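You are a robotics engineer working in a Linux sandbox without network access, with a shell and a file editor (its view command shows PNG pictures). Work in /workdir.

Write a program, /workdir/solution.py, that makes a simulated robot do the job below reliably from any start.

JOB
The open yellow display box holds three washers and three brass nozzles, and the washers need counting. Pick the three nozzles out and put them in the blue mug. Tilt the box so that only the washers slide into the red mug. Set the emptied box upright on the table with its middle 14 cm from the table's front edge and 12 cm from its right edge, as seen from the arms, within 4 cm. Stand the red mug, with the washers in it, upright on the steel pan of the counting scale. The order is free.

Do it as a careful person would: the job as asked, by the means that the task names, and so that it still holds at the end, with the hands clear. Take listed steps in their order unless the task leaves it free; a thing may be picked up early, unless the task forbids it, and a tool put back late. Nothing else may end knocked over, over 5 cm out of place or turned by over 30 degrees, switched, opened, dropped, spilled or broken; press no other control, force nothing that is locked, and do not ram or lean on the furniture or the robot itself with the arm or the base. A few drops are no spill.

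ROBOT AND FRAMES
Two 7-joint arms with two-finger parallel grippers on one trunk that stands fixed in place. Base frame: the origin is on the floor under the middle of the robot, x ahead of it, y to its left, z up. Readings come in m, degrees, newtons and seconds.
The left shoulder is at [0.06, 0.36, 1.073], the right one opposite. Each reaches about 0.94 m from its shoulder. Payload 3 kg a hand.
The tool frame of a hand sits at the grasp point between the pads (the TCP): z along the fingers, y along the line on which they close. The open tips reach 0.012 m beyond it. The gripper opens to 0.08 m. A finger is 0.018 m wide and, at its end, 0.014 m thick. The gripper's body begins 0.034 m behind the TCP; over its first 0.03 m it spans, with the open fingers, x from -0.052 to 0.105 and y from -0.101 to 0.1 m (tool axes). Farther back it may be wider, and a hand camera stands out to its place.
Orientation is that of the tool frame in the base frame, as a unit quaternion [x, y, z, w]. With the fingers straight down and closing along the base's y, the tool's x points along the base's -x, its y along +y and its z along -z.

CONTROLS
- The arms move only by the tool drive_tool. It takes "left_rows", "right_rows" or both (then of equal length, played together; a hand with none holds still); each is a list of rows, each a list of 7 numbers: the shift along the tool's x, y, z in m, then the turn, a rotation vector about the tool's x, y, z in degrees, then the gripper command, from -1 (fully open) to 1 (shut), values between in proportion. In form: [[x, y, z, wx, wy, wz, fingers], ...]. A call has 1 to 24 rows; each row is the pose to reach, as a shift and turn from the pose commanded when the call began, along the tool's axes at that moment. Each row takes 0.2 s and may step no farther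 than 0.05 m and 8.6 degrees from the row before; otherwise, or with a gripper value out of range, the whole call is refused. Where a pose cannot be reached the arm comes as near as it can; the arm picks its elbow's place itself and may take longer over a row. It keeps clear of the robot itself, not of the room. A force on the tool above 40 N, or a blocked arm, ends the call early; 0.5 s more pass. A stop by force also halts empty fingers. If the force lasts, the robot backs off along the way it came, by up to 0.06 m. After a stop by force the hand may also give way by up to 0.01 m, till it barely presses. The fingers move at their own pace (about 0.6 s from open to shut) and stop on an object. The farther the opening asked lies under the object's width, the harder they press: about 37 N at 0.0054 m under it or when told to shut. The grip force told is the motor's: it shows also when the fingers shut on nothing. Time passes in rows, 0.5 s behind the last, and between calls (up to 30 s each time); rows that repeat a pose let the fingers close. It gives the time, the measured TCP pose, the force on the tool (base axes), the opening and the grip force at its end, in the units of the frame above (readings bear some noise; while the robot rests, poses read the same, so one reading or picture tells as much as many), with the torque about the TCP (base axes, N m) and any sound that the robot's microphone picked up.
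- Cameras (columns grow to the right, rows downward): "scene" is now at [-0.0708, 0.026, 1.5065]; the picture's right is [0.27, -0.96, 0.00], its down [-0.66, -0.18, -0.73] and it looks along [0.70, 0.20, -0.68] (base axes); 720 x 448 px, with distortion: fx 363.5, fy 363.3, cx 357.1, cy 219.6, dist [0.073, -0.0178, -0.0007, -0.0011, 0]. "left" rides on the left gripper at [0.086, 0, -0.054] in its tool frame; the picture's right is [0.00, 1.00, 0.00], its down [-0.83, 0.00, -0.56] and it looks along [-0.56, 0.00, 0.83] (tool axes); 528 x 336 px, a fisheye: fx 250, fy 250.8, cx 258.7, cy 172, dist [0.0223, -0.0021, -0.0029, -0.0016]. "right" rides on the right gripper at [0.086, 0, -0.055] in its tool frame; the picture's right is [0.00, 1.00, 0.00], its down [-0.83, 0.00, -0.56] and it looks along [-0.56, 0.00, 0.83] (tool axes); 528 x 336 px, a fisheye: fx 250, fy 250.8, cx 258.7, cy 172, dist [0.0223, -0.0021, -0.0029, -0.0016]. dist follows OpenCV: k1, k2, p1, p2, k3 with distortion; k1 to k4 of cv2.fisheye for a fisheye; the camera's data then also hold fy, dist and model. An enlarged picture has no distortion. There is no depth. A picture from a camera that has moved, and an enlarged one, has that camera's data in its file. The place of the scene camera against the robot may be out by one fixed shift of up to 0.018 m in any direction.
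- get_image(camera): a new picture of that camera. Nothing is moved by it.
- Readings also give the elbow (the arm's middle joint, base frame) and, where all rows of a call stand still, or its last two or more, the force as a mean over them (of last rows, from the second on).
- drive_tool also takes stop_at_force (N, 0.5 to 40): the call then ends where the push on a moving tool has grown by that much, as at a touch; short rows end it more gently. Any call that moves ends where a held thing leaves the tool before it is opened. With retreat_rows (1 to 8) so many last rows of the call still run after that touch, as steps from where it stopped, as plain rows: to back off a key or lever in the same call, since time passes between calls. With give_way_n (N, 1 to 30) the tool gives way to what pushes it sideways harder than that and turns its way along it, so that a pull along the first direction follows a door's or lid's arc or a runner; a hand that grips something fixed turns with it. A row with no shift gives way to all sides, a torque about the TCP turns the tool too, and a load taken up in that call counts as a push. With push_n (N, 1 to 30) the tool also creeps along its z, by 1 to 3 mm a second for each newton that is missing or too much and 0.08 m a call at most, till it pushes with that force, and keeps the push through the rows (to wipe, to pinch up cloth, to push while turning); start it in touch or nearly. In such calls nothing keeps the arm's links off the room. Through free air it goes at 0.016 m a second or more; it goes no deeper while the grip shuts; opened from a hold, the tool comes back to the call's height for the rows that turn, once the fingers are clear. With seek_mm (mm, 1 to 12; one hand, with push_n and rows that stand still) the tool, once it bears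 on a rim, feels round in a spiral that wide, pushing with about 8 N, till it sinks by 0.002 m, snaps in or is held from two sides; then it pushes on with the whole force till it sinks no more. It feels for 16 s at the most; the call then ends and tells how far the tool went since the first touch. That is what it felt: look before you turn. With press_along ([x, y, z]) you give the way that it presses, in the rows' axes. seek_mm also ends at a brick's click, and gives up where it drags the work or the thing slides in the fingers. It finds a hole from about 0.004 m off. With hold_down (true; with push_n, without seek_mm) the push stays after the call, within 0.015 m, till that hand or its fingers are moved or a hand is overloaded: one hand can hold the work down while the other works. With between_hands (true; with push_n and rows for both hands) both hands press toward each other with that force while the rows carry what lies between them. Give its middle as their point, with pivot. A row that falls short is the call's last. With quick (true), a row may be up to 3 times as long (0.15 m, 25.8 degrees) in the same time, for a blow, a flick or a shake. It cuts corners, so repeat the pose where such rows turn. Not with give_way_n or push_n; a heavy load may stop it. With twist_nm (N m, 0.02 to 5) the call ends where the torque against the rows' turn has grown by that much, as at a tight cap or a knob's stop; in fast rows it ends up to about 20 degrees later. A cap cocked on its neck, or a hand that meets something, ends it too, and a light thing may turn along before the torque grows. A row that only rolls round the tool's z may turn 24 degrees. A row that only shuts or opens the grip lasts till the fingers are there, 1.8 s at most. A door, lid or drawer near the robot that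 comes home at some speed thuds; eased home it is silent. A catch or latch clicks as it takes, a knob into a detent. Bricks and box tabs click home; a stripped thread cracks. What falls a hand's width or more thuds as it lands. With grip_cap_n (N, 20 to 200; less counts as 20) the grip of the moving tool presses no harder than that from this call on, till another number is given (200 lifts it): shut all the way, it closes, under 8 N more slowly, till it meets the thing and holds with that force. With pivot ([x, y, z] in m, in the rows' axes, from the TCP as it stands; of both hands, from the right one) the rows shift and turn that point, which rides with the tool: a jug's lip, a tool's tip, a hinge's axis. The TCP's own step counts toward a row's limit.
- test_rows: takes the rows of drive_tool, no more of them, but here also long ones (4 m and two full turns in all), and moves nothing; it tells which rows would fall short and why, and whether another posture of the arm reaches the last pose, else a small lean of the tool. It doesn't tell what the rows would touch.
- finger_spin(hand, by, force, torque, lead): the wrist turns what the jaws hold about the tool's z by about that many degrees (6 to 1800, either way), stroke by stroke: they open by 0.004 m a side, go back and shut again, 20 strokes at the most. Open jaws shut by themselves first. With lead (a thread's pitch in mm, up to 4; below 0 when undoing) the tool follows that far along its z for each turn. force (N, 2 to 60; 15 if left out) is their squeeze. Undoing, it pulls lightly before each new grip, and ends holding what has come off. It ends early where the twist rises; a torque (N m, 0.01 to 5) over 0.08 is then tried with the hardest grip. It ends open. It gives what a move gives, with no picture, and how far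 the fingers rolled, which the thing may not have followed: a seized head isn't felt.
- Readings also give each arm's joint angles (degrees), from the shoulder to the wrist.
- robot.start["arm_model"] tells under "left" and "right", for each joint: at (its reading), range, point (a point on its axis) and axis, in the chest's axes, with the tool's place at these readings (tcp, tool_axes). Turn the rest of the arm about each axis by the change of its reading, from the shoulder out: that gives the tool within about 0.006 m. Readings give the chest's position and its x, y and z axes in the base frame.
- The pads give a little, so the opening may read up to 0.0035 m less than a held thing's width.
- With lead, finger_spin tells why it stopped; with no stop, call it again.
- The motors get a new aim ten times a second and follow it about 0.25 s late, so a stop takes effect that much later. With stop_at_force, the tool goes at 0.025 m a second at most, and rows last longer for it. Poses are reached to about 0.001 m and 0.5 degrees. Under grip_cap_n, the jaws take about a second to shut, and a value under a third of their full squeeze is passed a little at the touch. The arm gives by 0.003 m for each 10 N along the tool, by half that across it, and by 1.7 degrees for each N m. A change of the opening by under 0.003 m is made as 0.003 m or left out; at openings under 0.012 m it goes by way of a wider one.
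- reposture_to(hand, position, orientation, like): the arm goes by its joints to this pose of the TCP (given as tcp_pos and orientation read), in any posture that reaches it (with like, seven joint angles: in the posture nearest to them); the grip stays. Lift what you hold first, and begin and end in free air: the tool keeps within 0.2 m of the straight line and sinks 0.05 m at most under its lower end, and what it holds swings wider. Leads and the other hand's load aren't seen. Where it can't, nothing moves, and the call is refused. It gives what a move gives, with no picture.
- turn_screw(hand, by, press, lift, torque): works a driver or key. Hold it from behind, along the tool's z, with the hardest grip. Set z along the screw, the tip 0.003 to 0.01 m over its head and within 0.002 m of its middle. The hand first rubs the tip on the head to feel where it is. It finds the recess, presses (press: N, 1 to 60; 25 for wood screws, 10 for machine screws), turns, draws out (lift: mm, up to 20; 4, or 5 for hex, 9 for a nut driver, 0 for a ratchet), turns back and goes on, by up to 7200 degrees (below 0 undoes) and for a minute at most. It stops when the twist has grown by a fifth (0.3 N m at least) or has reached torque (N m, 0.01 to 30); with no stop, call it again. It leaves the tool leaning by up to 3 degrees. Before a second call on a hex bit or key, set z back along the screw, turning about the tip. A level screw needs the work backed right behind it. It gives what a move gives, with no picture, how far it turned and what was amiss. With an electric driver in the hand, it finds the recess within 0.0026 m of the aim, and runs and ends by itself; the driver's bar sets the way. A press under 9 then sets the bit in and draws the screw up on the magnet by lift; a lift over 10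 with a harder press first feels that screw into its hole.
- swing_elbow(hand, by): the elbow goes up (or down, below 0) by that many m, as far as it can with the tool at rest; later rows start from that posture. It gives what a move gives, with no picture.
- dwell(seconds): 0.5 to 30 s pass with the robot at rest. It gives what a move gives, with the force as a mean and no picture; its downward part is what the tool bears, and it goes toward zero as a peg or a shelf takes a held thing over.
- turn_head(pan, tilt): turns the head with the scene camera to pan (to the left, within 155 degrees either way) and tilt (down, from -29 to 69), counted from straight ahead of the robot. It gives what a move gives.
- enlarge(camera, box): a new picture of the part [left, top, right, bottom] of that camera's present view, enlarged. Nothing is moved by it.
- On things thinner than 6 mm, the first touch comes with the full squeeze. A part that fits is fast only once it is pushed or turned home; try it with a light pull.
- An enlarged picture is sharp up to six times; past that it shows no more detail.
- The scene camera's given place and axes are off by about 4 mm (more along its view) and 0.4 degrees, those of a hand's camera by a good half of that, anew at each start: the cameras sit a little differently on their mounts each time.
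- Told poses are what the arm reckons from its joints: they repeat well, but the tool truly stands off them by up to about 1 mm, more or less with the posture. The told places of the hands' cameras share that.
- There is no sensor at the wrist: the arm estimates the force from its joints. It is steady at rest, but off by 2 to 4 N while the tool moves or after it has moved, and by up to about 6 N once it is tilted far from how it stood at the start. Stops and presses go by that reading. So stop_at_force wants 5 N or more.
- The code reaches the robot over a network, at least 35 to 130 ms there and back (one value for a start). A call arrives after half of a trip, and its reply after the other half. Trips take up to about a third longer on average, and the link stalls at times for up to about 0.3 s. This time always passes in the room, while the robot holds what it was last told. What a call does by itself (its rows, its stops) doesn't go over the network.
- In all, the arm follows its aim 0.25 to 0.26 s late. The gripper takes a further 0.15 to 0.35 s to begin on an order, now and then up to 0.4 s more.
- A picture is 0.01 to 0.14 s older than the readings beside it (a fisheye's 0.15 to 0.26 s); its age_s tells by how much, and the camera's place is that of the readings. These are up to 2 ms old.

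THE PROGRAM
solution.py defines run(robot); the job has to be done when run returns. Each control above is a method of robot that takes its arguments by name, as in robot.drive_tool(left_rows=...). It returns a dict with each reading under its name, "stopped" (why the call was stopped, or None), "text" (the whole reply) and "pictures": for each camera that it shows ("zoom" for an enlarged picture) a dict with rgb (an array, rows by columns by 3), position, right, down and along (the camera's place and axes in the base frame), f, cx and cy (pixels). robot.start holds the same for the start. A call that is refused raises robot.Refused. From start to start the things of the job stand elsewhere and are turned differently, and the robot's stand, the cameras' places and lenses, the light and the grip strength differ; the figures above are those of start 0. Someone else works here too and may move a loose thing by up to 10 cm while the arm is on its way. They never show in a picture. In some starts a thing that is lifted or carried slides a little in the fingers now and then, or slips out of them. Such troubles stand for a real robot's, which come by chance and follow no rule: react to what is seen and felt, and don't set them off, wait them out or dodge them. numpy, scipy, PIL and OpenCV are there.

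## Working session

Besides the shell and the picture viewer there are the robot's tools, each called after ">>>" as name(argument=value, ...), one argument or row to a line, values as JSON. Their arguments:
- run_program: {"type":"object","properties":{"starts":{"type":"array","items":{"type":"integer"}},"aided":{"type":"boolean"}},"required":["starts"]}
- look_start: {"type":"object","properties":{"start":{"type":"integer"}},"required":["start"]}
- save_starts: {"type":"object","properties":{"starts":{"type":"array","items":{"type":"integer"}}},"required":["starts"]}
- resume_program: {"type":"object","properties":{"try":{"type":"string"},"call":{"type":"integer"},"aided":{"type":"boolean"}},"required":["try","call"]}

Start 0 reads:
clock: 0.0
left_tcp_pos: [0.6085, 0.2169, 1.16]
left_orientation: [-0.002, 1.0, -0.001, 0.0]
left_contact_force: [0.0, 0.0, 0.0]
left_ft_torque: [0.0, 0.0, 0.0]
left_gripper_width: 0.08
left_finger_force: 0.0
left_joint angles: [10.3, 0.8, 4.3, 104.4, 0.0, 74.8, 14.9]
left_elbow: [0.1442, 0.3381, 1.388]
right_tcp_pos: [0.4763, -0.2557, 1.1434]
right_orientation: [0.0, 1.0, 0.002, -0.002]
right_contact_force: [0.0, 0.0, 0.0]
right_ft_torque: [0.0, 0.0, 0.0]
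right_gripper_width: 0.08
right_finger_force: 0.1
right_joint angles: [5.7, -23.4, 7.2, 131.9, 3.3, 71.5, 11.3]
right_elbow: [0.0089, -0.355, 1.3961]
chest position: [-0.0, -0.0, 1.0731]
chest axes: [[1.0, 0.0004, 0.0], [-0.0004, 1.0, 0.0], [0.0, 0.0, 1.0]]
head pan, tilt: [15.7, 43.2]
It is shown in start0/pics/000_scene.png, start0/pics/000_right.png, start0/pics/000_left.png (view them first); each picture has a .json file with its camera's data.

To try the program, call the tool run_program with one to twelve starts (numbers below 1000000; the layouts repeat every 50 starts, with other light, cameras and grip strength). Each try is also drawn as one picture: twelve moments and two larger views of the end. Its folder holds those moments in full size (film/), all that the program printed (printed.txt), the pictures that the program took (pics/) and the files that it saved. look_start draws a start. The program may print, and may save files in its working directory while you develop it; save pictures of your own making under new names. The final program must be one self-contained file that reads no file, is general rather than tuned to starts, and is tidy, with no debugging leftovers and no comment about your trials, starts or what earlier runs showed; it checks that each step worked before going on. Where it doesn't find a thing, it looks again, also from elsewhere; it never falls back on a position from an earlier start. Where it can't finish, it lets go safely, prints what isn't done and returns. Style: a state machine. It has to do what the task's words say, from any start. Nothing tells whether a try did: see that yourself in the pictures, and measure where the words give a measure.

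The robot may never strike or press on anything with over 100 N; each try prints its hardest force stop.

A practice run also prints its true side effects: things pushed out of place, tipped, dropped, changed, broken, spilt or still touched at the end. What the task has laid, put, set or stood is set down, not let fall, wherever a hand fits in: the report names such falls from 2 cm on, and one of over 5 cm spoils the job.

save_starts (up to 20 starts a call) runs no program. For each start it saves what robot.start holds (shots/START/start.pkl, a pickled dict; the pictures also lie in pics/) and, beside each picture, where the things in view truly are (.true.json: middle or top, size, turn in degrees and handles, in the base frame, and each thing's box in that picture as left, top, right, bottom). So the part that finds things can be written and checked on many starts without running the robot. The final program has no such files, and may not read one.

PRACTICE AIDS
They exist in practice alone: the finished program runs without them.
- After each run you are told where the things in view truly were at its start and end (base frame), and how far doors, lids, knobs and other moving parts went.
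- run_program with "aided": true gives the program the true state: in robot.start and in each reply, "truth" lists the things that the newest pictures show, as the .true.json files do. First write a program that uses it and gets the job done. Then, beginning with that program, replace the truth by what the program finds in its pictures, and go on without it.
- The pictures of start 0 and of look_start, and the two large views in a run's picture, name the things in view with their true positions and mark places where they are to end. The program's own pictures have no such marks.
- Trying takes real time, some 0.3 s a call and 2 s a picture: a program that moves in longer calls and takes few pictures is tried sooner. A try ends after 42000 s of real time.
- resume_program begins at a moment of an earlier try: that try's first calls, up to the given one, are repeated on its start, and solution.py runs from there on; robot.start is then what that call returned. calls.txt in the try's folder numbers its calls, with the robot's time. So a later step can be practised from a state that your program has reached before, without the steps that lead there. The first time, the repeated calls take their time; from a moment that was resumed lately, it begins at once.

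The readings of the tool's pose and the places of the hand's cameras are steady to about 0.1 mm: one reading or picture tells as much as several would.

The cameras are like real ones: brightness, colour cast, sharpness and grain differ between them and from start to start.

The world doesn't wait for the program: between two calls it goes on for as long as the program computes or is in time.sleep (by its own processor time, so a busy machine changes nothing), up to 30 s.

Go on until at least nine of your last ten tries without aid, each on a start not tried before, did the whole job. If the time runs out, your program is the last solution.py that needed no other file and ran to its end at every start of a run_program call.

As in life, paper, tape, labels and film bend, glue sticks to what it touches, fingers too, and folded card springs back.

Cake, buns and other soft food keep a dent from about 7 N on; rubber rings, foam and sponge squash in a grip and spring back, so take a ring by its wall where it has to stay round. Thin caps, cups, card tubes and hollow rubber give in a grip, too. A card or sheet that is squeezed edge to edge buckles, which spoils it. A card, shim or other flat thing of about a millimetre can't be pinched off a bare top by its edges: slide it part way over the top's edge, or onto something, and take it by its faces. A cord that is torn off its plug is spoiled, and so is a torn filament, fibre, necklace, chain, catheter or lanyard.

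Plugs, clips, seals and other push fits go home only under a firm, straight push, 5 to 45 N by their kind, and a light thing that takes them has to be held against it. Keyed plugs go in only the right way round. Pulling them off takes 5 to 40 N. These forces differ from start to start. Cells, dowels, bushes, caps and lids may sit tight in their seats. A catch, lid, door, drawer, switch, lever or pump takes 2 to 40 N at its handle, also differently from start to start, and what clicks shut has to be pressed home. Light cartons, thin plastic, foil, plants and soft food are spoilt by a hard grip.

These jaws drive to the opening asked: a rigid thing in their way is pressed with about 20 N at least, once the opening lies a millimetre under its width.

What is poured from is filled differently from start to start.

```bash
cd /workdir; ls -laR . | head -50; cat start0/pics/*.json; nproc; free -g; python3 -c "import cv2, scipy, numpy; print(cv2.__version__, scipy.__version__, numpy.__version__)"; pip list 2>/dev/null
```

```text
.:
total 16
drwxr-xr-x  4 agent agent 4096 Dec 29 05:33 .
drwxr-xr-x 22 root  root  4096 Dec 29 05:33 ..
drwxr-xr-x  2 agent agent 4096 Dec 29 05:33 pics
drwxr-xr-x  3 agent agent 4096 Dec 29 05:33 start0

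./pics:
total 8
drwxr-xr-x 2 agent agent 4096 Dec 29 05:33 .
drwxr-xr-x 4 agent agent 4096 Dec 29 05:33 ..

./start0:
total 12
drwxr-xr-x 3 agent agent 4096 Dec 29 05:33 .
drwxr-xr-x 4 agent agent 4096 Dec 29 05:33 ..
drwxr-xr-x 2 agent agent 4096 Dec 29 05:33 pics

./start0/pics:
total 1068
drwxr-xr-x 2 agent agent   4096 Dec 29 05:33 .
drwxr-xr-x 3 agent agent   4096 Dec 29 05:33 ..
-rw-r--r-- 1 agent agent    272 Jan  1  1970 000_left.json
-rw-r--r-- 1 agent agent 270381 Jan  1  1970 000_left.png
-rw-r--r-- 1 agent agent    275 Jan  1  1970 000_right.json
-rw-r--r-- 1 agent agent 265320 Jan  1  1970 000_right.png
-rw-r--r-- 1 agent agent    275 Jan  1  1970 000_scene.json
-rw-r--r-- 1 agent agent 530857 Jan  1  1970 000_scene.png
{"position": [0.5223, 0.2166, 1.2136], "right": [-0.0037, 1.0, -0.0007], "down": [0.827, 0.0034, 0.5621], "along": [0.5621, 0.0015, -0.827], "f": 250.0, "cx": 258.7, "cy": 172.0, "fy": 250.8, "dist": [0.0223, -0.0021, -0.0029, -0.0016], "model": "fisheye", "age_s": 0.216}{"position": [0.3909, -0.2559, 1.1979], "right": [-0.0001, 1.0, 0.0038], "down": [0.8291, -0.0021, 0.5592], "along": [0.5592, 0.0032, -0.8291], "f": 250.0, "cx": 258.7, "cy": 172.0, "fy": 250.8, "dist": [0.0223, -0.0021, -0.0029, -0.0016], "model": "fisheye", "age_s": 0.175}{"position": [-0.0708, 0.026, 1.5065], "right": [0.2702, -0.9628, 0.0], "down": [-0.6591, -0.185, -0.7289], "along": [0.7018, 0.197, -0.6846], "f": 363.5, "cx": 357.1, "cy": 219.6, "fy": 363.3, "dist": [0.073, -0.0178, -0.0007, -0.0011, 0], "model": "radial", "age_s": 0.021}2
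               total        used        free      shared  buff/cache   available
Mem:               3           0           3           0           0           3
Swap:              0           0           0
4.12.0 1.16.1 2.3.5
```

View /workdir/start0/pics/000_scene.png

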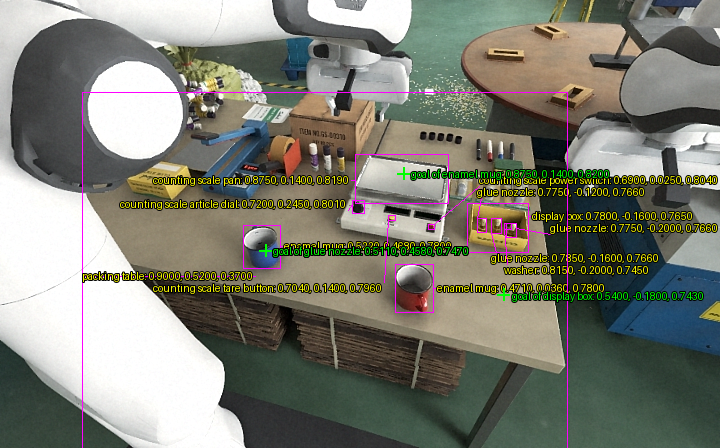

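View /workdir/start0/pics/000_right.png

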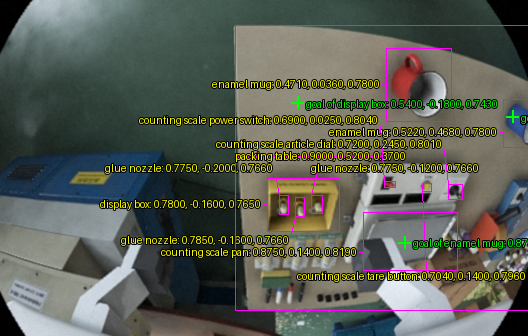

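View /workdir/start0/pics/000_left.png

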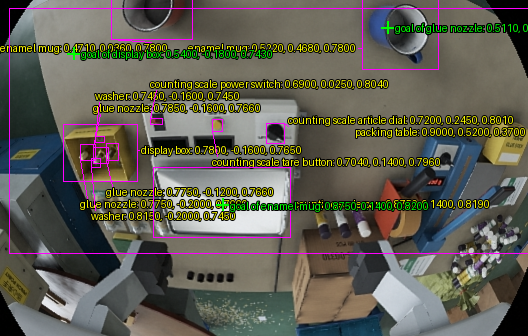

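>>> save_starts(
  starts=[0,1,2,3,4,5,6,7,8,9,10,11,12,13,14,15,16,17,18,19],
)

```text
shots/0: start.pkl, pics/000_scene.true.json, pics/000_right.true.json, pics/000_left.true.json
shots/1: start.pkl, pics/000_scene.true.json, pics/000_right.true.json, pics/000_left.true.json
shots/2: start.pkl, pics/000_scene.true.json, pics/000_right.true.json, pics/000_left.true.json
shots/3: start.pkl, pics/000_scene.true.json, pics/000_right.true.json, pics/000_left.true.json
shots/4: start.pkl, pics/000_scene.true.json, pics/000_right.true.json, pics/000_left.true.json
shots/5: start.pkl, pics/000_scene.true.json, pics/000_right.true.json, pics/000_left.true.json
shots/6: start.pkl, pics/000_scene.true.json, pics/000_right.true.json, pics/000_left.true.json
shots/7: start.pkl, pics/000_scene.true.json, pics/000_right.true.json, pics/000_left.true.json
shots/8: start.pkl, pics/000_scene.true.json, pics/000_right.true.json, pics/000_left.true.json
shots/9: start.pkl, pics/000_scene.true.json, pics/000_right.true.json, pics/000_left.true.json
shots/10: start.pkl, pics/000_scene.true.json, pics/000_right.true.json, pics/000_left.true.json
shots/11: start.pkl, pics/000_scene.true.json, pics/000_right.true.json, pics/000_left.true.json
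shots/12: start.pkl, pics/000_scene.true.json, pics/000_right.true.json, pics/000_left.true.json
shots/13: start.pkl, pics/000_scene.true.json, pics/000_right.true.json, pics/000_left.true.json
shots/14: start.pkl, pics/000_scene.true.json, pics/000_right.true.json, pics/000_left.true.json
shots/15: start.pkl, pics/000_scene.true.json, pics/000_right.true.json, pics/000_left.true.json
shots/16: start.pkl, pics/000_scene.true.json, pics/000_right.true.json, pics/000_left.true.json
shots/17: start.pkl, pics/000_scene.true.json, pics/000_right.true.json, pics/000_left.true.json
shots/18: start.pkl, pics/000_scene.true.json, pics/000_right.true.json, pics/000_left.true.json
shots/19: start.pkl, pics/000_scene.true.json, pics/000_right.true.json, pics/000_left.true.json
```

```bash
cd /workdir; ls -R shots/0; cat shots/0/pics/000_scene.true.json; python3 -c "
import pickle
d=pickle.load(open('shots/0/start.pkl','rb'))
for k,v in d.items():
    if k=='pictures':
        for c,p in v.items(): print(c,{a:(b.shape if hasattr(b,'shape') and a=='rgb' else b) for a,b in p.items()})
    else: print(k,repr(v))
"
```

```text
shots/0:
pics
start.pkl

shots/0/pics:
000_left.json
000_left.png
000_left.true.json
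000_right.json
000_right.png
000_right.true.json
000_scene.json
000_scene.png
000_scene.true.json
{"time_s": 0.0, "things": [{"name": "glue nozzle", "centre": [0.775, -0.12, 0.766], "size": [0.024, 0.021, 0.045], "yaw": 90.0, "tilt": 0, "foot_top_z": [0.744, 0.789], "box": [477, 218, 486, 232]}, {"name": "enamel mug", "centre": [0.522, 0.468, 0.78], "size": [0.118, 0.086, 0.08], "yaw": 42.0, "tilt": 0, "foot_top_z": [0.74, 0.82], "handles": [[0.564, 0.506, 0.791]], "box": [243, 225, 280, 268]}, {"name": "glue nozzle", "centre": [0.785, -0.16, 0.766], "size": [0.024, 0.021, 0.045], "yaw": 90.0, "tilt": 0, "foot_top_z": [0.744, 0.789], "box": [491, 218, 501, 233]}, {"name": "glue nozzle", "centre": [0.775, -0.2, 0.766], "size": [0.024, 0.021, 0.045], "yaw": 90.0, "tilt": 0, "foot_top_z": [0.744, 0.789], "box": [506, 223, 516, 237]}, {"name": "display box", "centre": [0.78, -0.16, 0.765], "size": [0.15, 0.12, 0.05], "yaw": -90.0, "tilt": 0, "foot_top_z": [0.74, 0.79], "box": [467, 203, 528, 252]}, {"name": "enamel mug", "centre": [0.471, 0.036, 0.78], "size": [0.118, 0.086, 0.08], "yaw": -149.0, "tilt": 0, "foot_top_z": [0.74, 0.82], "handles": [[0.422, 0.006, 0.791]], "box": [395, 264, 433, 312]}, {"name": "washer", "centre": [0.815, -0.2, 0.745], "size": [0.024, 0.024, 0.003], "yaw": 90.0, "tilt": 0, "foot_top_z": [0.744, 0.747], "box": [504, 223, 511, 229]}, {"name": "washer", "centre": [0.745, -0.16, 0.745], "size": [0.024, 0.024, 0.003], "yaw": 90.0, "tilt": 0, "foot_top_z": [0.744, 0.747]}, {"name": "packing table", "centre": [0.9, 0.52, 0.37], "size": [1.64, 1.0, 0.74], "yaw": 90.0, "tilt": 0, "foot_top_z": [0.0, 0.74], "box": [82, 92, 567, 456]}, {"name": "scale pan", "top": [0.875, 0.14, 0.82], "size": [0.25, 0.17], "yaw": -90.0}, {"name": "counting scale article dial",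 "centre": [0.72, 0.245, 0.801], "handles": [[0.72, 0.245, 0.809]], "moves": "turns", "axis": [0.0, 0.0, -1.0], "pivot": [0.72, 0.245, 0.79], "now": 0.0, "shut_open": [0.0, 120.0], "box": [352, 200, 364, 213]}, {"name": "counting scale tare button", "centre": [0.704, 0.14, 0.796], "handles": [[0.704, 0.14, 0.801]], "moves": "slides", "axis": [0.0, 0.0, -1.0], "now": -0.0, "shut_open": [0.0, 0.004], "box": [388, 215, 395, 220]}, {"name": "counting scale power switch", "centre": [0.69, 0.025, 0.804], "handles": [[0.687, 0.025, 0.811]], "moves": "turns", "axis": [0.0, 1.0, 0.0], "pivot": [0.698, 0.025, 0.79], "now": -0.0, "shut_open": [0.0, 56.0], "box": [428, 224, 434, 229]}, {"name": "counting scale pan", "centre": [0.875, 0.14, 0.819], "moves": "slides", "axis": [0.0, 0.0, -1.0], "now": 0.0015, "shut_open": [0.0, 0.016], "box": [355, 154, 448, 203]}]}stopped None
text 'clock: 0.0\nleft_tcp_pos: [0.6085, 0.2169, 1.16]\nleft_orientation: [-0.002, 1.0, -0.001, 0.0]\nleft_contact_force: [0.0, 0.0, 0.0]\nleft_ft_torque: [0.0, 0.0, 0.0]\nleft_gripper_width: 0.08\nleft_finger_force: 0.0\nleft_joint angles: [10.3, 0.8, 4.3, 104.4, 0.0, 74.8, 14.9]\nleft_elbow: [0.1442, 0.3381, 1.388]\nright_tcp_pos: [0.4763, -0.2557, 1.1434]\nright_orientation: [0.0, 1.0, 0.002, -0.002]\nright_contact_force: [0.0, 0.0, 0.0]\nright_ft_torque: [0.0, 0.0, 0.0]\nright_gripper_width: 0.08\nright_finger_force: 0.1\nright_joint angles: [5.7, -23.4, 7.2, 131.9, 3.3, 71.5, 11.3]\nright_elbow: [0.0089, -0.355, 1.3961]\nchest position: [-0.0, -0.0, 1.0731]\nchest axes: [[1.0, 0.0004, 0.0], [-0.0004, 1.0, 0.0], [0.0, 0.0, 1.0]]\nhead pan, tilt: [15.7, 43.2]'
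clock 0.0
left_tcp_pos [0.6085, 0.2169, 1.16]
left_orientation [-0.002, 1.0, -0.001, 0.0]
left_contact_force [0.0, 0.0, 0.0]
left_ft_torque [0.0, 0.0, 0.0]
left_gripper_width 0.08
left_finger_force 0.0
left_joint angles [10.3, 0.8, 4.3, 104.4, 0.0, 74.8, 14.9]
left_elbow [0.1442, 0.3381, 1.388]
right_tcp_pos [0.4763, -0.2557, 1.1434]
right_orientation [0.0, 1.0, 0.002, -0.002]
right_contact_force [0.0, 0.0, 0.0]
right_ft_torque [0.0, 0.0, 0.0]
right_gripper_width 0.08
right_finger_force 0.1
right_joint angles [5.7, -23.4, 7.2, 131.9, 3.3, 71.5, 11.3]
right_elbow [0.0089, -0.355, 1.3961]
chest position [-0.0, -0.0, 1.0731]
chest axes [[1.0, 0.0004, 0.0], [-0.0004, 1.0, 0.0], [0.0, 0.0, 1.0]]
head pan, tilt [15.7, 43.2]
scene {'position': array([-0.0708,  0.026 ,  1.5065]), 'right': array([ 0.2702, -0.9628,  0.    ]), 'down': array([-0.6591, -0.185 , -0.7289]), 'along': array([ 0.7018,  0.197 , -0.6846]), 'f': 363.5, 'cx': 357.1, 'cy': 219.6, 'fy': 363.3, 'dist': array([ 0.073 , -0.0178, -0.0007, -0.0011,  0.    ]), 'model': 'radial', 'age_s': 0.021, 'rgb': (448, 720, 3)}
right {'position': array([ 0.3909, -0.2559,  1.1979]), 'right': array([-1.0e-04,  1.0e+00,  3.8e-03]), 'down': array([ 0.8291, -0.0021,  0.5592]), 'along': array([ 0.5592,  0.0032, -0.8291]), 'f': 250.0, 'cx': 258.7, 'cy': 172.0, 'fy': 250.8, 'dist': array([ 0.0223, -0.0021, -0.0029, -0.0016]), 'model': 'fisheye', 'age_s': 0.175, 'rgb': (336, 528, 3)}
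left {'position': array([0.5223, 0.2166, 1.2136]), 'right': array([-3.7e-03,  1.0e+00, -7.0e-04]), 'down': array([0.827 , 0.0034, 0.5621]), 'along': array([ 0.5621,  0.0015, -0.827 ]), 'f': 250.0, 'cx': 258.7, 'cy': 172.0, 'fy': 250.8, 'dist': array([ 0.0223, -0.0021, -0.0029, -0.0016]), 'model': 'fisheye', 'age_s': 0.216, 'rgb': (336, 528, 3)}
arm_model {'left': {'at': [10.35, 0.77, 4.32, 104.41, 0.0, 74.79, 14.86], 'range': [[-164.0, 164.0], [-99.0, 99.0], [-164.0, 164.0], [6.0, 174.0], [-164.0, 164.0], [-33.0, 179.0], [-209.0, 119.0]], 'point': [[0.06, 0.36, 0.0], [0.06, 0.36, 0.0], [0.0642, 0.3592, 0.316], [0.144, 0.3384, 0.3149], [0.5234, 0.2391, 0.2939], [0.5234, 0.2391, 0.2939], [0.6086, 0.2167, 0.187]], 'axis': [[0.0, 0.0, -1.0], [0.1796, 0.9837, 0.0], [-0.0133, 0.0024, -0.9999], [0.2531, 0.9674, -0.001], [-0.9336, 0.2445, 0.2618], [0.2531, 0.9674, -0.001], [-0.0003, 0.0011, 1.0]], 'slides': [False, False, False, False, False, False, False], 'tcp': [0.6086, 0.2166, 0.087], 'tool_axes': [[-1.0, -0.0035, -0.0003], [-0.0035, 1.0, -0.0011], [0.0003, -0.0011, -1.0]]}, 'right': {'at': [5.68, -23.37, 7.21, 131.92, 3.27, 71.45, 11.26], 'range': [[-164.0, 164.0], [-99.0, 99.0], [-164.0, 164.0], [6.0, 174.0], [-164.0, 164.0], [-33.0, 179.0], [-209.0, 119.0]], 'point': [[0.06, -0.36, 0.0], [0.06, -0.36, 0.0], [-0.0647, -0.3724, 0.2901], [0.009, -0.3547, 0.3225], [0.3907, -0.2738, 0.2775], [0.3907, -0.2738, 0.2775], [0.4766, -0.2562, 0.1703]], 'axis': [[0.0, 0.0, 1.0], [-0.0989, 0.9951, 0.0], [-0.3948, -0.0393, 0.9179], [-0.2127, 0.9758, -0.0498], [0.9288, 0.1861, -0.3205], [-0.1951, 0.9808, 0.0042], [-0.0033, 0.0036, -1.0]], 'slides': [False, False, False, False, False, False, False], 'tcp': [0.4763, -0.2558, 0.0703], 'tool_axes': [[-1.0, 0.0002, 0.0033], [0.0002, 1.0, 0.0036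], [-0.0033, 0.0036, -1.0]]}}
```

View /workdir/shots/0/pics/000_scene.png

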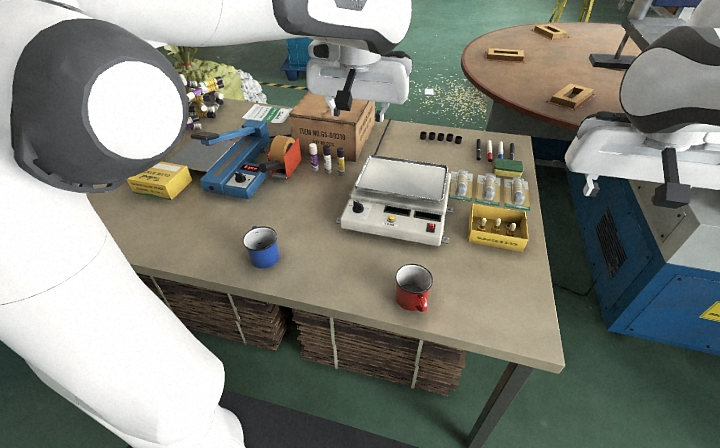

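>>> save_starts(
  starts=[20,21,22,23,24,25,26,27,28,29,30,31,32,33,34,35,36,37,38,39],
)

```text
shots/20: start.pkl, pics/000_scene.true.json, pics/000_right.true.json, pics/000_left.true.json
shots/21: start.pkl, pics/000_scene.true.json, pics/000_right.true.json, pics/000_left.true.json
shots/22: start.pkl, pics/000_scene.true.json, pics/000_right.true.json, pics/000_left.true.json
shots/23: start.pkl, pics/000_scene.true.json, pics/000_right.true.json, pics/000_left.true.json
shots/24: start.pkl, pics/000_scene.true.json, pics/000_right.true.json, pics/000_left.true.json
shots/25: start.pkl, pics/000_scene.true.json, pics/000_right.true.json, pics/000_left.true.json
shots/26: start.pkl, pics/000_scene.true.json, pics/000_right.true.json, pics/000_left.true.json
shots/27: start.pkl, pics/000_scene.true.json, pics/000_right.true.json, pics/000_left.true.json
shots/28: start.pkl, pics/000_scene.true.json, pics/000_right.true.json, pics/000_left.true.json
shots/29: start.pkl, pics/000_scene.true.json, pics/000_right.true.json, pics/000_left.true.json
shots/30: start.pkl, pics/000_scene.true.json, pics/000_right.true.json, pics/000_left.true.json
shots/31: start.pkl, pics/000_scene.true.json, pics/000_right.true.json, pics/000_left.true.json
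shots/32: start.pkl, pics/000_scene.true.json, pics/000_right.true.json, pics/000_left.true.json
shots/33: start.pkl, pics/000_scene.true.json, pics/000_right.true.json, pics/000_left.true.json
shots/34: start.pkl, pics/000_scene.true.json, pics/000_right.true.json, pics/000_left.true.json
shots/35: start.pkl, pics/000_scene.true.json, pics/000_right.true.json, pics/000_left.true.json
shots/36: start.pkl, pics/000_scene.true.json, pics/000_right.true.json, pics/000_left.true.json
shots/37: start.pkl, pics/000_scene.true.json, pics/000_right.true.json, pics/000_left.true.json
shots/38: start.pkl, pics/000_scene.true.json, pics/000_right.true.json, pics/000_left.true.json
shots/39: start.pkl, pics/000_scene.true.json, pics/000_right.true.json, pics/000_left.true.json
```

```bash
cd /workdir; mkdir -p dev; cat > dev/lay.py <<'E'
import json,pickle,glob,os
import numpy as np
for s in range(50):
    if not os.path.exists(f'shots/{s}'): continue
    T={}
    L=[]
    for c in ['scene','left','right']:
        for t in json.load(open(f'shots/{s}/pics/000_{c}.true.json'))['things']:
            k=(t['name'],tuple(t.get('centre',t.get('top'))))
            if k not in T: T[k]=t
    d=pickle.load(open(f'shots/{s}/start.pkl','rb'))
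    print('==',s,'L',d['left_tcp_pos'],'R',d['right_tcp_pos'],'head',d['head pan, tilt'],'chest',d['chest position'],d['pictures']['scene']['position'])
    for k,t in sorted(T.items()):
        if 'counting' in k[0]: continue
        print('   ',k[0],k[1],t.get('size'),t.get('yaw'),t.get('tilt'),t.get('handles',''))
E
python3 dev/lay.py | head -150
python3 - <<'E'
from PIL import Image
ims=[Image.open(f'/workdir/shots/{s}/pics/000_scene.png') for s in range(1,13)]
W=Image.new('RGB',(720*3,448*4))
for i,m in enumerate(ims): W.paste(m,(720*(i%3),448*(i//3)))
W.save('/workdir/dev/m.png')
E
```

```text
== 0 L [0.6085, 0.2169, 1.16] R [0.4763, -0.2557, 1.1434] head [15.7, 43.2] chest [-0.0, -0.0, 1.0731] [-0.0708  0.026   1.5065]
    display box (0.78, -0.16, 0.765) [0.15, 0.12, 0.05] -90.0 0 
    enamel mug (0.471, 0.036, 0.78) [0.118, 0.086, 0.08] -149.0 0 [[0.422, 0.006, 0.791]]
    enamel mug (0.522, 0.468, 0.78) [0.118, 0.086, 0.08] 42.0 0 [[0.564, 0.506, 0.791]]
    glue nozzle (0.775, -0.2, 0.766) [0.024, 0.021, 0.045] 90.0 0 
    glue nozzle (0.775, -0.12, 0.766) [0.024, 0.021, 0.045] 90.0 0 
    glue nozzle (0.785, -0.16, 0.766) [0.024, 0.021, 0.045] 90.0 0 
    packing table (0.9, 0.52, 0.37) [1.64, 1.0, 0.74] 90.0 0 
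    scale pan (0.875, 0.14, 0.82) [0.25, 0.17] -90.0 None 
    washer (0.745, -0.16, 0.745) [0.024, 0.024, 0.003] 90.0 0 
    washer (0.815, -0.2, 0.745) [0.024, 0.024, 0.003] 90.0 0 
== 1 L [0.5036, 0.2544, 1.2015] R [0.4925, -0.2473, 1.149] head [5.8, 45.0] chest [0.0001, -0.0001, 1.0731] [-0.0695  0.0096  1.5035]
    display box (0.78, -0.11, 0.765) [0.15, 0.12, 0.05] -90.0 0 
    enamel mug (0.487, 0.088, 0.78) [0.118, 0.086, 0.08] 52.0 0 [[0.522, 0.133, 0.791]]
    enamel mug (0.551, 0.356, 0.78) [0.118, 0.086, 0.08] 66.0 0 [[0.575, 0.408, 0.791]]
    glue nozzle (0.775, -0.15, 0.766) [0.024, 0.021, 0.045] 90.0 0 
    glue nozzle (0.775, -0.07, 0.766) [0.024, 0.021, 0.045] 90.0 0 
    glue nozzle (0.785, -0.11, 0.766) [0.024, 0.021, 0.045] 90.0 0 
    packing table (0.9, 0.57, 0.37) [1.64, 1.0, 0.74] 90.0 0 
    scale pan (0.875, 0.19, 0.82) [0.25, 0.17] -90.0 None 
    washer (0.815, -0.07, 0.745) [0.024, 0.024, 0.003] 90.0 0 
== 2 L [0.5346, 0.1779, 1.1945] R [0.528, -0.1729, 1.1741] head [-5.0, 42.1] chest [0.0002, -0.0, 1.0731] [-0.0665 -0.0085  1.5083]
    display box (0.73, -0.16, 0.765) [0.15, 0.12, 0.05] -90.0 0 
    enamel mug (0.564, 0.178, 0.78) [0.118, 0.086, 0.08] 95.0 0 [[0.558, 0.234, 0.791]]
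    enamel mug (0.594, 0.417, 0.78) [0.118, 0.086, 0.08] 74.0 0 [[0.61, 0.472, 0.791]]
    glue nozzle (0.725, -0.2, 0.766) [0.024, 0.021, 0.045] 90.0 0 
    glue nozzle (0.725, -0.12, 0.766) [0.024, 0.021, 0.045] 90.0 0 
    glue nozzle (0.735, -0.16, 0.766) [0.024, 0.021, 0.045] 90.0 0 
    packing table (0.85, 0.52, 0.37) [1.64, 1.0, 0.74] 90.0 0 
    scale pan (0.825, 0.14, 0.82) [0.25, 0.17] -90.0 None 
== 3 L [0.6427, 0.201, 1.1507] R [0.6245, -0.2644, 1.125] head [3.4, 40.4] chest [-0.0, -0.0001, 1.073] [-0.0649  0.0059  1.5111]
    display box (0.73, -0.11, 0.765) [0.15, 0.12, 0.05] -90.0 0 
    enamel mug (0.499, 0.251, 0.78) [0.118, 0.086, 0.08] -167.0 0 [[0.444, 0.238, 0.791]]
    enamel mug (0.553, 0.062, 0.78) [0.118, 0.086, 0.08] -178.0 0 [[0.496, 0.06, 0.791]]
    glue nozzle (0.725, -0.15, 0.766) [0.024, 0.021, 0.045] 90.0 0 
    glue nozzle (0.725, -0.07, 0.766) [0.024, 0.021, 0.045] 90.0 0 
    glue nozzle (0.735, -0.11, 0.766) [0.024, 0.021, 0.045] 90.0 0 
    packing table (0.85, 0.57, 0.37) [1.64, 1.0, 0.74] 90.0 0 
    scale pan (0.825, 0.19, 0.82) [0.25, 0.17] -90.0 None 
    washer (0.695, -0.11, 0.745) [0.024, 0.024, 0.003] 90.0 0 
    washer (0.765, -0.15, 0.745) [0.024, 0.024, 0.003] 90.0 0 
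    washer (0.765, -0.07, 0.745) [0.024, 0.024, 0.003] 90.0 0 
== 4 L [0.5675, 0.2318, 1.207] R [0.4987, -0.2521, 1.1426] head [6.5, 40.3] chest [-0.0001, 0.0001, 1.073] [-0.0652  0.0112  1.5113]
    display box (0.78, -0.16, 0.765) [0.15, 0.12, 0.05] -90.0 0 
    enamel mug (0.493, 0.358, 0.78) [0.118, 0.086, 0.08] -90.0 0 [[0.493, 0.301, 0.791]]
    enamel mug (0.626, 0.062, 0.78) [0.118, 0.086, 0.08] 81.0 0 [[0.635, 0.118, 0.791]]
    glue nozzle (0.775, -0.2, 0.766) [0.024, 0.021, 0.045] 90.0 0 
    glue nozzle (0.775, -0.12, 0.766) [0.024, 0.021, 0.045] 90.0 0 
    glue nozzle (0.785, -0.16, 0.766) [0.024, 0.021, 0.045] 90.0 0 
    packing table (0.9, 0.52, 0.37) [1.64, 1.0, 0.74] 90.0 0 
    scale pan (0.875, 0.14, 0.82) [0.25, 0.17] -90.0 None 
== 5 L [0.5632, 0.2274, 1.1822] R [0.5456, -0.2944, 1.168] head [6.9, 47.5] chest [-0.0, 0.0001, 1.0729] [-0.0724  0.011   1.4994]
    display box (0.73, -0.16, 0.765) [0.15, 0.12, 0.05] -90.0 0 
    enamel mug (0.481, 0.35, 0.78) [0.118, 0.086, 0.08] -93.0 0 [[0.478, 0.293, 0.791]]
    enamel mug (0.54, -0.039, 0.78) [0.118, 0.086, 0.08] 168.0 0 [[0.485, -0.027, 0.791]]
    glue nozzle (0.725, -0.2, 0.766) [0.024, 0.021, 0.045] 90.0 0 
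    glue nozzle (0.725, -0.12, 0.766) [0.024, 0.021, 0.045] 90.0 0 
    glue nozzle (0.735, -0.16, 0.766) [0.024, 0.021, 0.045] 90.0 0 
    packing table (0.85, 0.52, 0.37) [1.64, 1.0, 0.74] 90.0 0 
    scale pan (0.825, 0.14, 0.82) [0.25, 0.17] -90.0 None 
    washer (0.695, -0.16, 0.745) [0.024, 0.024, 0.003] 90.0 0 
    washer (0.765, -0.2, 0.745) [0.024, 0.024, 0.003] 90.0 0 
    washer (0.765, -0.12, 0.745) [0.024, 0.024, 0.003] 90.0 0 
== 6 L [0.5252, 0.24, 1.2033] R [0.5623, -0.3206, 1.1603] head [-3.4, 55.8] chest [-0.0, 0.0001, 1.073] [-0.0822 -0.0048  1.4866]
    display box (0.68, -0.16, 0.765) [0.15, 0.12, 0.05] -90.0 0 
    enamel mug (0.431, 0.254, 0.78) [0.118, 0.086, 0.08] -90.0 0 [[0.43, 0.197, 0.791]]
    enamel mug (0.497, 0.046, 0.78) [0.118, 0.086, 0.08] -131.0 0 [[0.46, 0.003, 0.791]]
    glue nozzle (0.675, -0.2, 0.766) [0.024, 0.021, 0.045] 90.0 0 
    glue nozzle (0.675, -0.12, 0.766) [0.024, 0.021, 0.045] 90.0 0 
    glue nozzle (0.685, -0.16, 0.766) [0.024, 0.021, 0.045] 90.0 0 
    packing table (0.8, 0.52, 0.37) [1.64, 1.0, 0.74] 90.0 0 
    scale pan (0.775, 0.14, 0.82) [0.25, 0.17] -90.0 None 
    washer (0.645, -0.16, 0.745) [0.024, 0.024, 0.003] 90.0 0 
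    washer (0.715, -0.2, 0.745) [0.024, 0.024, 0.003] 90.0 0 
    washer (0.715, -0.12, 0.745) [0.024, 0.024, 0.003] 90.0 0 
== 7 L [0.4863, 0.2226, 1.179] R [0.5935, -0.3326, 1.1437] head [-0.2, 44.7] chest [0.0, 0.0, 1.073] [-6.870e-02 -3.000e-04  1.504e+00]
    display box (0.78, -0.16, 0.765) [0.15, 0.12, 0.05] -90.0 0 
    enamel mug (0.546, 0.058, 0.78) [0.118, 0.086, 0.08] -46.0 0 [[0.585, 0.017, 0.791]]
    enamel mug (0.587, 0.288, 0.78) [0.118, 0.086, 0.08] -104.0 0 [[0.574, 0.233, 0.791]]
    glue nozzle (0.775, -0.2, 0.766) [0.024, 0.021, 0.045] 90.0 0 
    glue nozzle (0.775, -0.12, 0.766) [0.024, 0.021, 0.045] 90.0 0 
    glue nozzle (0.785, -0.16, 0.766) [0.024, 0.021, 0.045] 90.0 0 
    packing table (0.9, 0.52, 0.37) [1.64, 1.0, 0.74] 90.0 0 
    scale pan (0.875, 0.14, 0.82) [0.25, 0.17] -90.0 None 
    washer (0.815, -0.2, 0.745) [0.024, 0.024, 0.003] 90.0 0 
    washer (0.815, -0.12, 0.745) [0.024, 0.024, 0.003] 90.0 0 
== 8 L [0.5065, 0.1793, 1.1836] R [0.5922, -0.292, 1.161] head [18.8, 48.4] chest [-0.0001, 0.0, 1.073] [-0.0777  0.0294  1.498 ]
    display box (0.73, -0.11, 0.765) [0.15, 0.12, 0.05] -90.0 0 
    enamel mug (0.438, 0.227, 0.78) [0.118, 0.086, 0.08] -156.0 0 [[0.386, 0.204, 0.791]]
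    enamel mug (0.581, 0.048, 0.78) [0.118, 0.086, 0.08] 83.0 0 [[0.587, 0.105, 0.791]]
    glue nozzle (0.725, -0.15, 0.766) [0.024, 0.021, 0.045] 90.0 0 
    glue nozzle (0.725, -0.07, 0.766) [0.024, 0.021, 0.045] 90.0 0 
    glue nozzle (0.735, -0.11, 0.766) [0.024, 0.021, 0.045] 90.0 0 
    packing table (0.85, 0.57, 0.37) [1.64, 1.0, 0.74] 90.0 0 
    scale pan (0.825, 0.19, 0.82) [0.25, 0.17] -90.0 None 
    washer (0.695, -0.11, 0.745) [0.024, 0.024, 0.003] 90.0 0 
    washer (0.765, -0.15, 0.745) [0.024, 0.024, 0.003] 90.0 0 
    washer (0.765, -0.07, 0.745) [0.024, 0.024, 0.003] 90.0 0 
== 9 L [0.558, 0.3092, 1.1559] R [0.4853, -0.2252, 1.1077] head [13.8, 42.7] chest [0.0002, 0.0001, 1.0732] [-0.0697  0.0232  1.5073]
    display box (0.73, -0.16, 0.765) [0.15, 0.12, 0.05] -90.0 0 
    enamel mug (0.485, 0.172, 0.78) [0.118, 0.086, 0.08] -139.0 0 [[0.441, 0.135, 0.791]]
    enamel mug (0.541, 0.41, 0.78) [0.118, 0.086, 0.08] 132.0 0 [[0.503, 0.452, 0.791]]
    glue nozzle (0.725, -0.2, 0.766) [0.024, 0.021, 0.045] 90.0 0 
    glue nozzle (0.725, -0.12, 0.766) [0.024, 0.021, 0.045] 90.0 0 
    glue nozzle (0.735, -0.16, 0.766) [0.024, 0.021, 0.045] 90.0 0 
    packing table (0.85, 0.52, 0.37) [1.64, 1.0, 0.74] 90.0 0 
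    scale pan (0.825, 0.14, 0.82) [0.25, 0.17] -90.0 None 
    washer (0.695, -0.16, 0.745) [0.024, 0.024, 0.003] 90.0 0 
    washer (0.765, -0.12, 0.745) [0.024, 0.024, 0.003] 90.0 0 
== 10 L [0.496, 0.2454, 1.1283] R [0.6174, -0.2978, 1.2038] head [18.4, 56.2] chest [0.0001, 0.0002, 1.0732] [-0.0867  0.0257  1.4861]
    display box (0.73, -0.16, 0.765) [0.15, 0.12, 0.05] -90.0 0 
    enamel mug (0.407, 0.192, 0.78) [0.118, 0.086, 0.08] -84.0 0 [[0.413, 0.136, 0.791]]
    enamel mug (0.518, 0.364, 0.78) [0.118, 0.086, 0.08] 101.0 0 [[0.508, 0.42, 0.791]]
    glue nozzle (0.725, -0.2, 0.766) [0.024, 0.021, 0.045] 90.0 0 
    glue nozzle (0.725, -0.12, 0.766) [0.024, 0.021, 0.045] 90.0 0 
    glue nozzle (0.735, -0.16, 0.766) [0.024, 0.021, 0.045] 90.0 0 
    packing table (0.85, 0.52, 0.37) [1.64, 1.0, 0.74] 90.0 0 
    scale pan (0.825, 0.14, 0.82) [0.25, 0.17] -90.0 None 
    washer (0.695, -0.16, 0.745) [0.024, 0.024, 0.003] 90.0 0 
    washer (0.765, -0.2, 0.745) [0.024, 0.024, 0.003] 90.0 0 
    washer (0.765, -0.12, 0.745) [0.024, 0.024, 0.003] 90.0 0 
== 11 L [0.6468, 0.2151, 1.164] R [0.5259, -0.2043, 1.1636] head [22.8, 55.7] chest [0.0, 0.0, 1.073] [-0.0883  0.0318  1.4869]
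    display box (0.68, -0.16, 0.765) [0.15, 0.12, 0.05] -90.0 0 
    enamel mug (0.494, 0.371, 0.78) [0.118, 0.086, 0.08] -135.0 0 [[0.454, 0.331, 0.791]]
    enamel mug (0.508, 0.191, 0.78) [0.118, 0.086, 0.08] -74.0 0 [[0.524, 0.136, 0.791]]
    glue nozzle (0.675, -0.2, 0.766) [0.024, 0.021, 0.045] 90.0 0 
    glue nozzle (0.675, -0.12, 0.766) [0.024, 0.021, 0.045] 90.0 0 
    glue nozzle (0.685, -0.16, 0.766) [0.024, 0.021, 0.045] 90.0 0 
    packing table (0.8, 0.52, 0.37) [1.64, 1.0, 0.74] 90.0 0 
    scale pan (0.775, 0.14, 0.82) [0.25, 0.17] -90.0 None 
    washer (0.645, -0.16, 0.745) [0.024, 0.024, 0.003] 90.0 0 
    washer (0.715, -0.2, 0.745) [0.024, 0.024, 0.003] 90.0 0 
    washer (0.715, -0.12, 0.745) [0.024, 0.024, 0.003] 90.0 0 
== 12 L [0.5755, 0.1508, 1.2064] R [0.5761, -0.3431, 1.1706] head [5.0, 54.7] chest [0.0001, 0.0001, 1.0729] [-0.0808  0.0072  1.4883]
    display box (0.68, -0.21, 0.765) [0.15, 0.12, 0.05] -90.0 0 
    enamel mug (0.435, 0.032, 0.78) [0.118, 0.086, 0.08] 99.0 0 [[0.426, 0.088, 0.791]]
    enamel mug (0.58, 0.377, 0.78) [0.118, 0.086, 0.08] 110.0 0 [[0.561, 0.431, 0.791]]
    glue nozzle (0.675, -0.25, 0.766) [0.024, 0.021, 0.045] 90.0 0 
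    glue nozzle (0.675, -0.17, 0.766) [0.024, 0.021, 0.045] 90.0 0 
    glue nozzle (0.685, -0.21, 0.766) [0.024, 0.021, 0.045] 90.0 0 
    packing table (0.8, 0.47, 0.37) [1.64, 1.0, 0.74] 90.0 0 
    scale pan (0.775, 0.09, 0.82) [0.25, 0.17] -90.0 None 
    washer (0.645, -0.21, 0.745) [0.024, 0.024, 0.003] 90.0 0 
    washer (0.715, -0.25, 0.745) [0.024, 0.024, 0.003] 90.0 0 
    washer (0.715, -0.17, 0.745) [0.024, 0.024, 0.003] 90.0 0 
== 13 L [0.6225, 0.2376, 1.203] R [0.6504, -0.2133, 1.1452] head [20.7, 59.3] chest [-0.0002, -0.0, 1.0729] [-0.0917  0.0273  1.4819]
    display box (0.68, -0.16, 0.765) [0.15, 0.12, 0.05] -90.0 0 
    enamel mug (0.419, 0.121, 0.78) [0.118, 0.086, 0.08] 18.0 0 [[0.473, 0.138, 0.791]]
    enamel mug (0.44, 0.423, 0.78) [0.118, 0.086, 0.08] -70.0 0 [[0.459, 0.369, 0.791]]
    glue nozzle (0.675, -0.2, 0.766) [0.024, 0.021, 0.045] 90.0 0 Traceback (most recent call last):
  File "/workdir/dev/lay.py", line 15, in <module>
    print('   ',k[0],k[1],t.get('size'),t.get('yaw'),t.get('tilt'),t.get('handles',''))
    ~~~~~^^^^^^^^^^^^^^^^^^^^^^^^^^^^^^^^^^^^^^^^^^^^^^^^^^^^^^^^^^^^^^^^^^^^^^^^^^^^^^
BrokenPipeError: [Errno 32] Broken pipe
```

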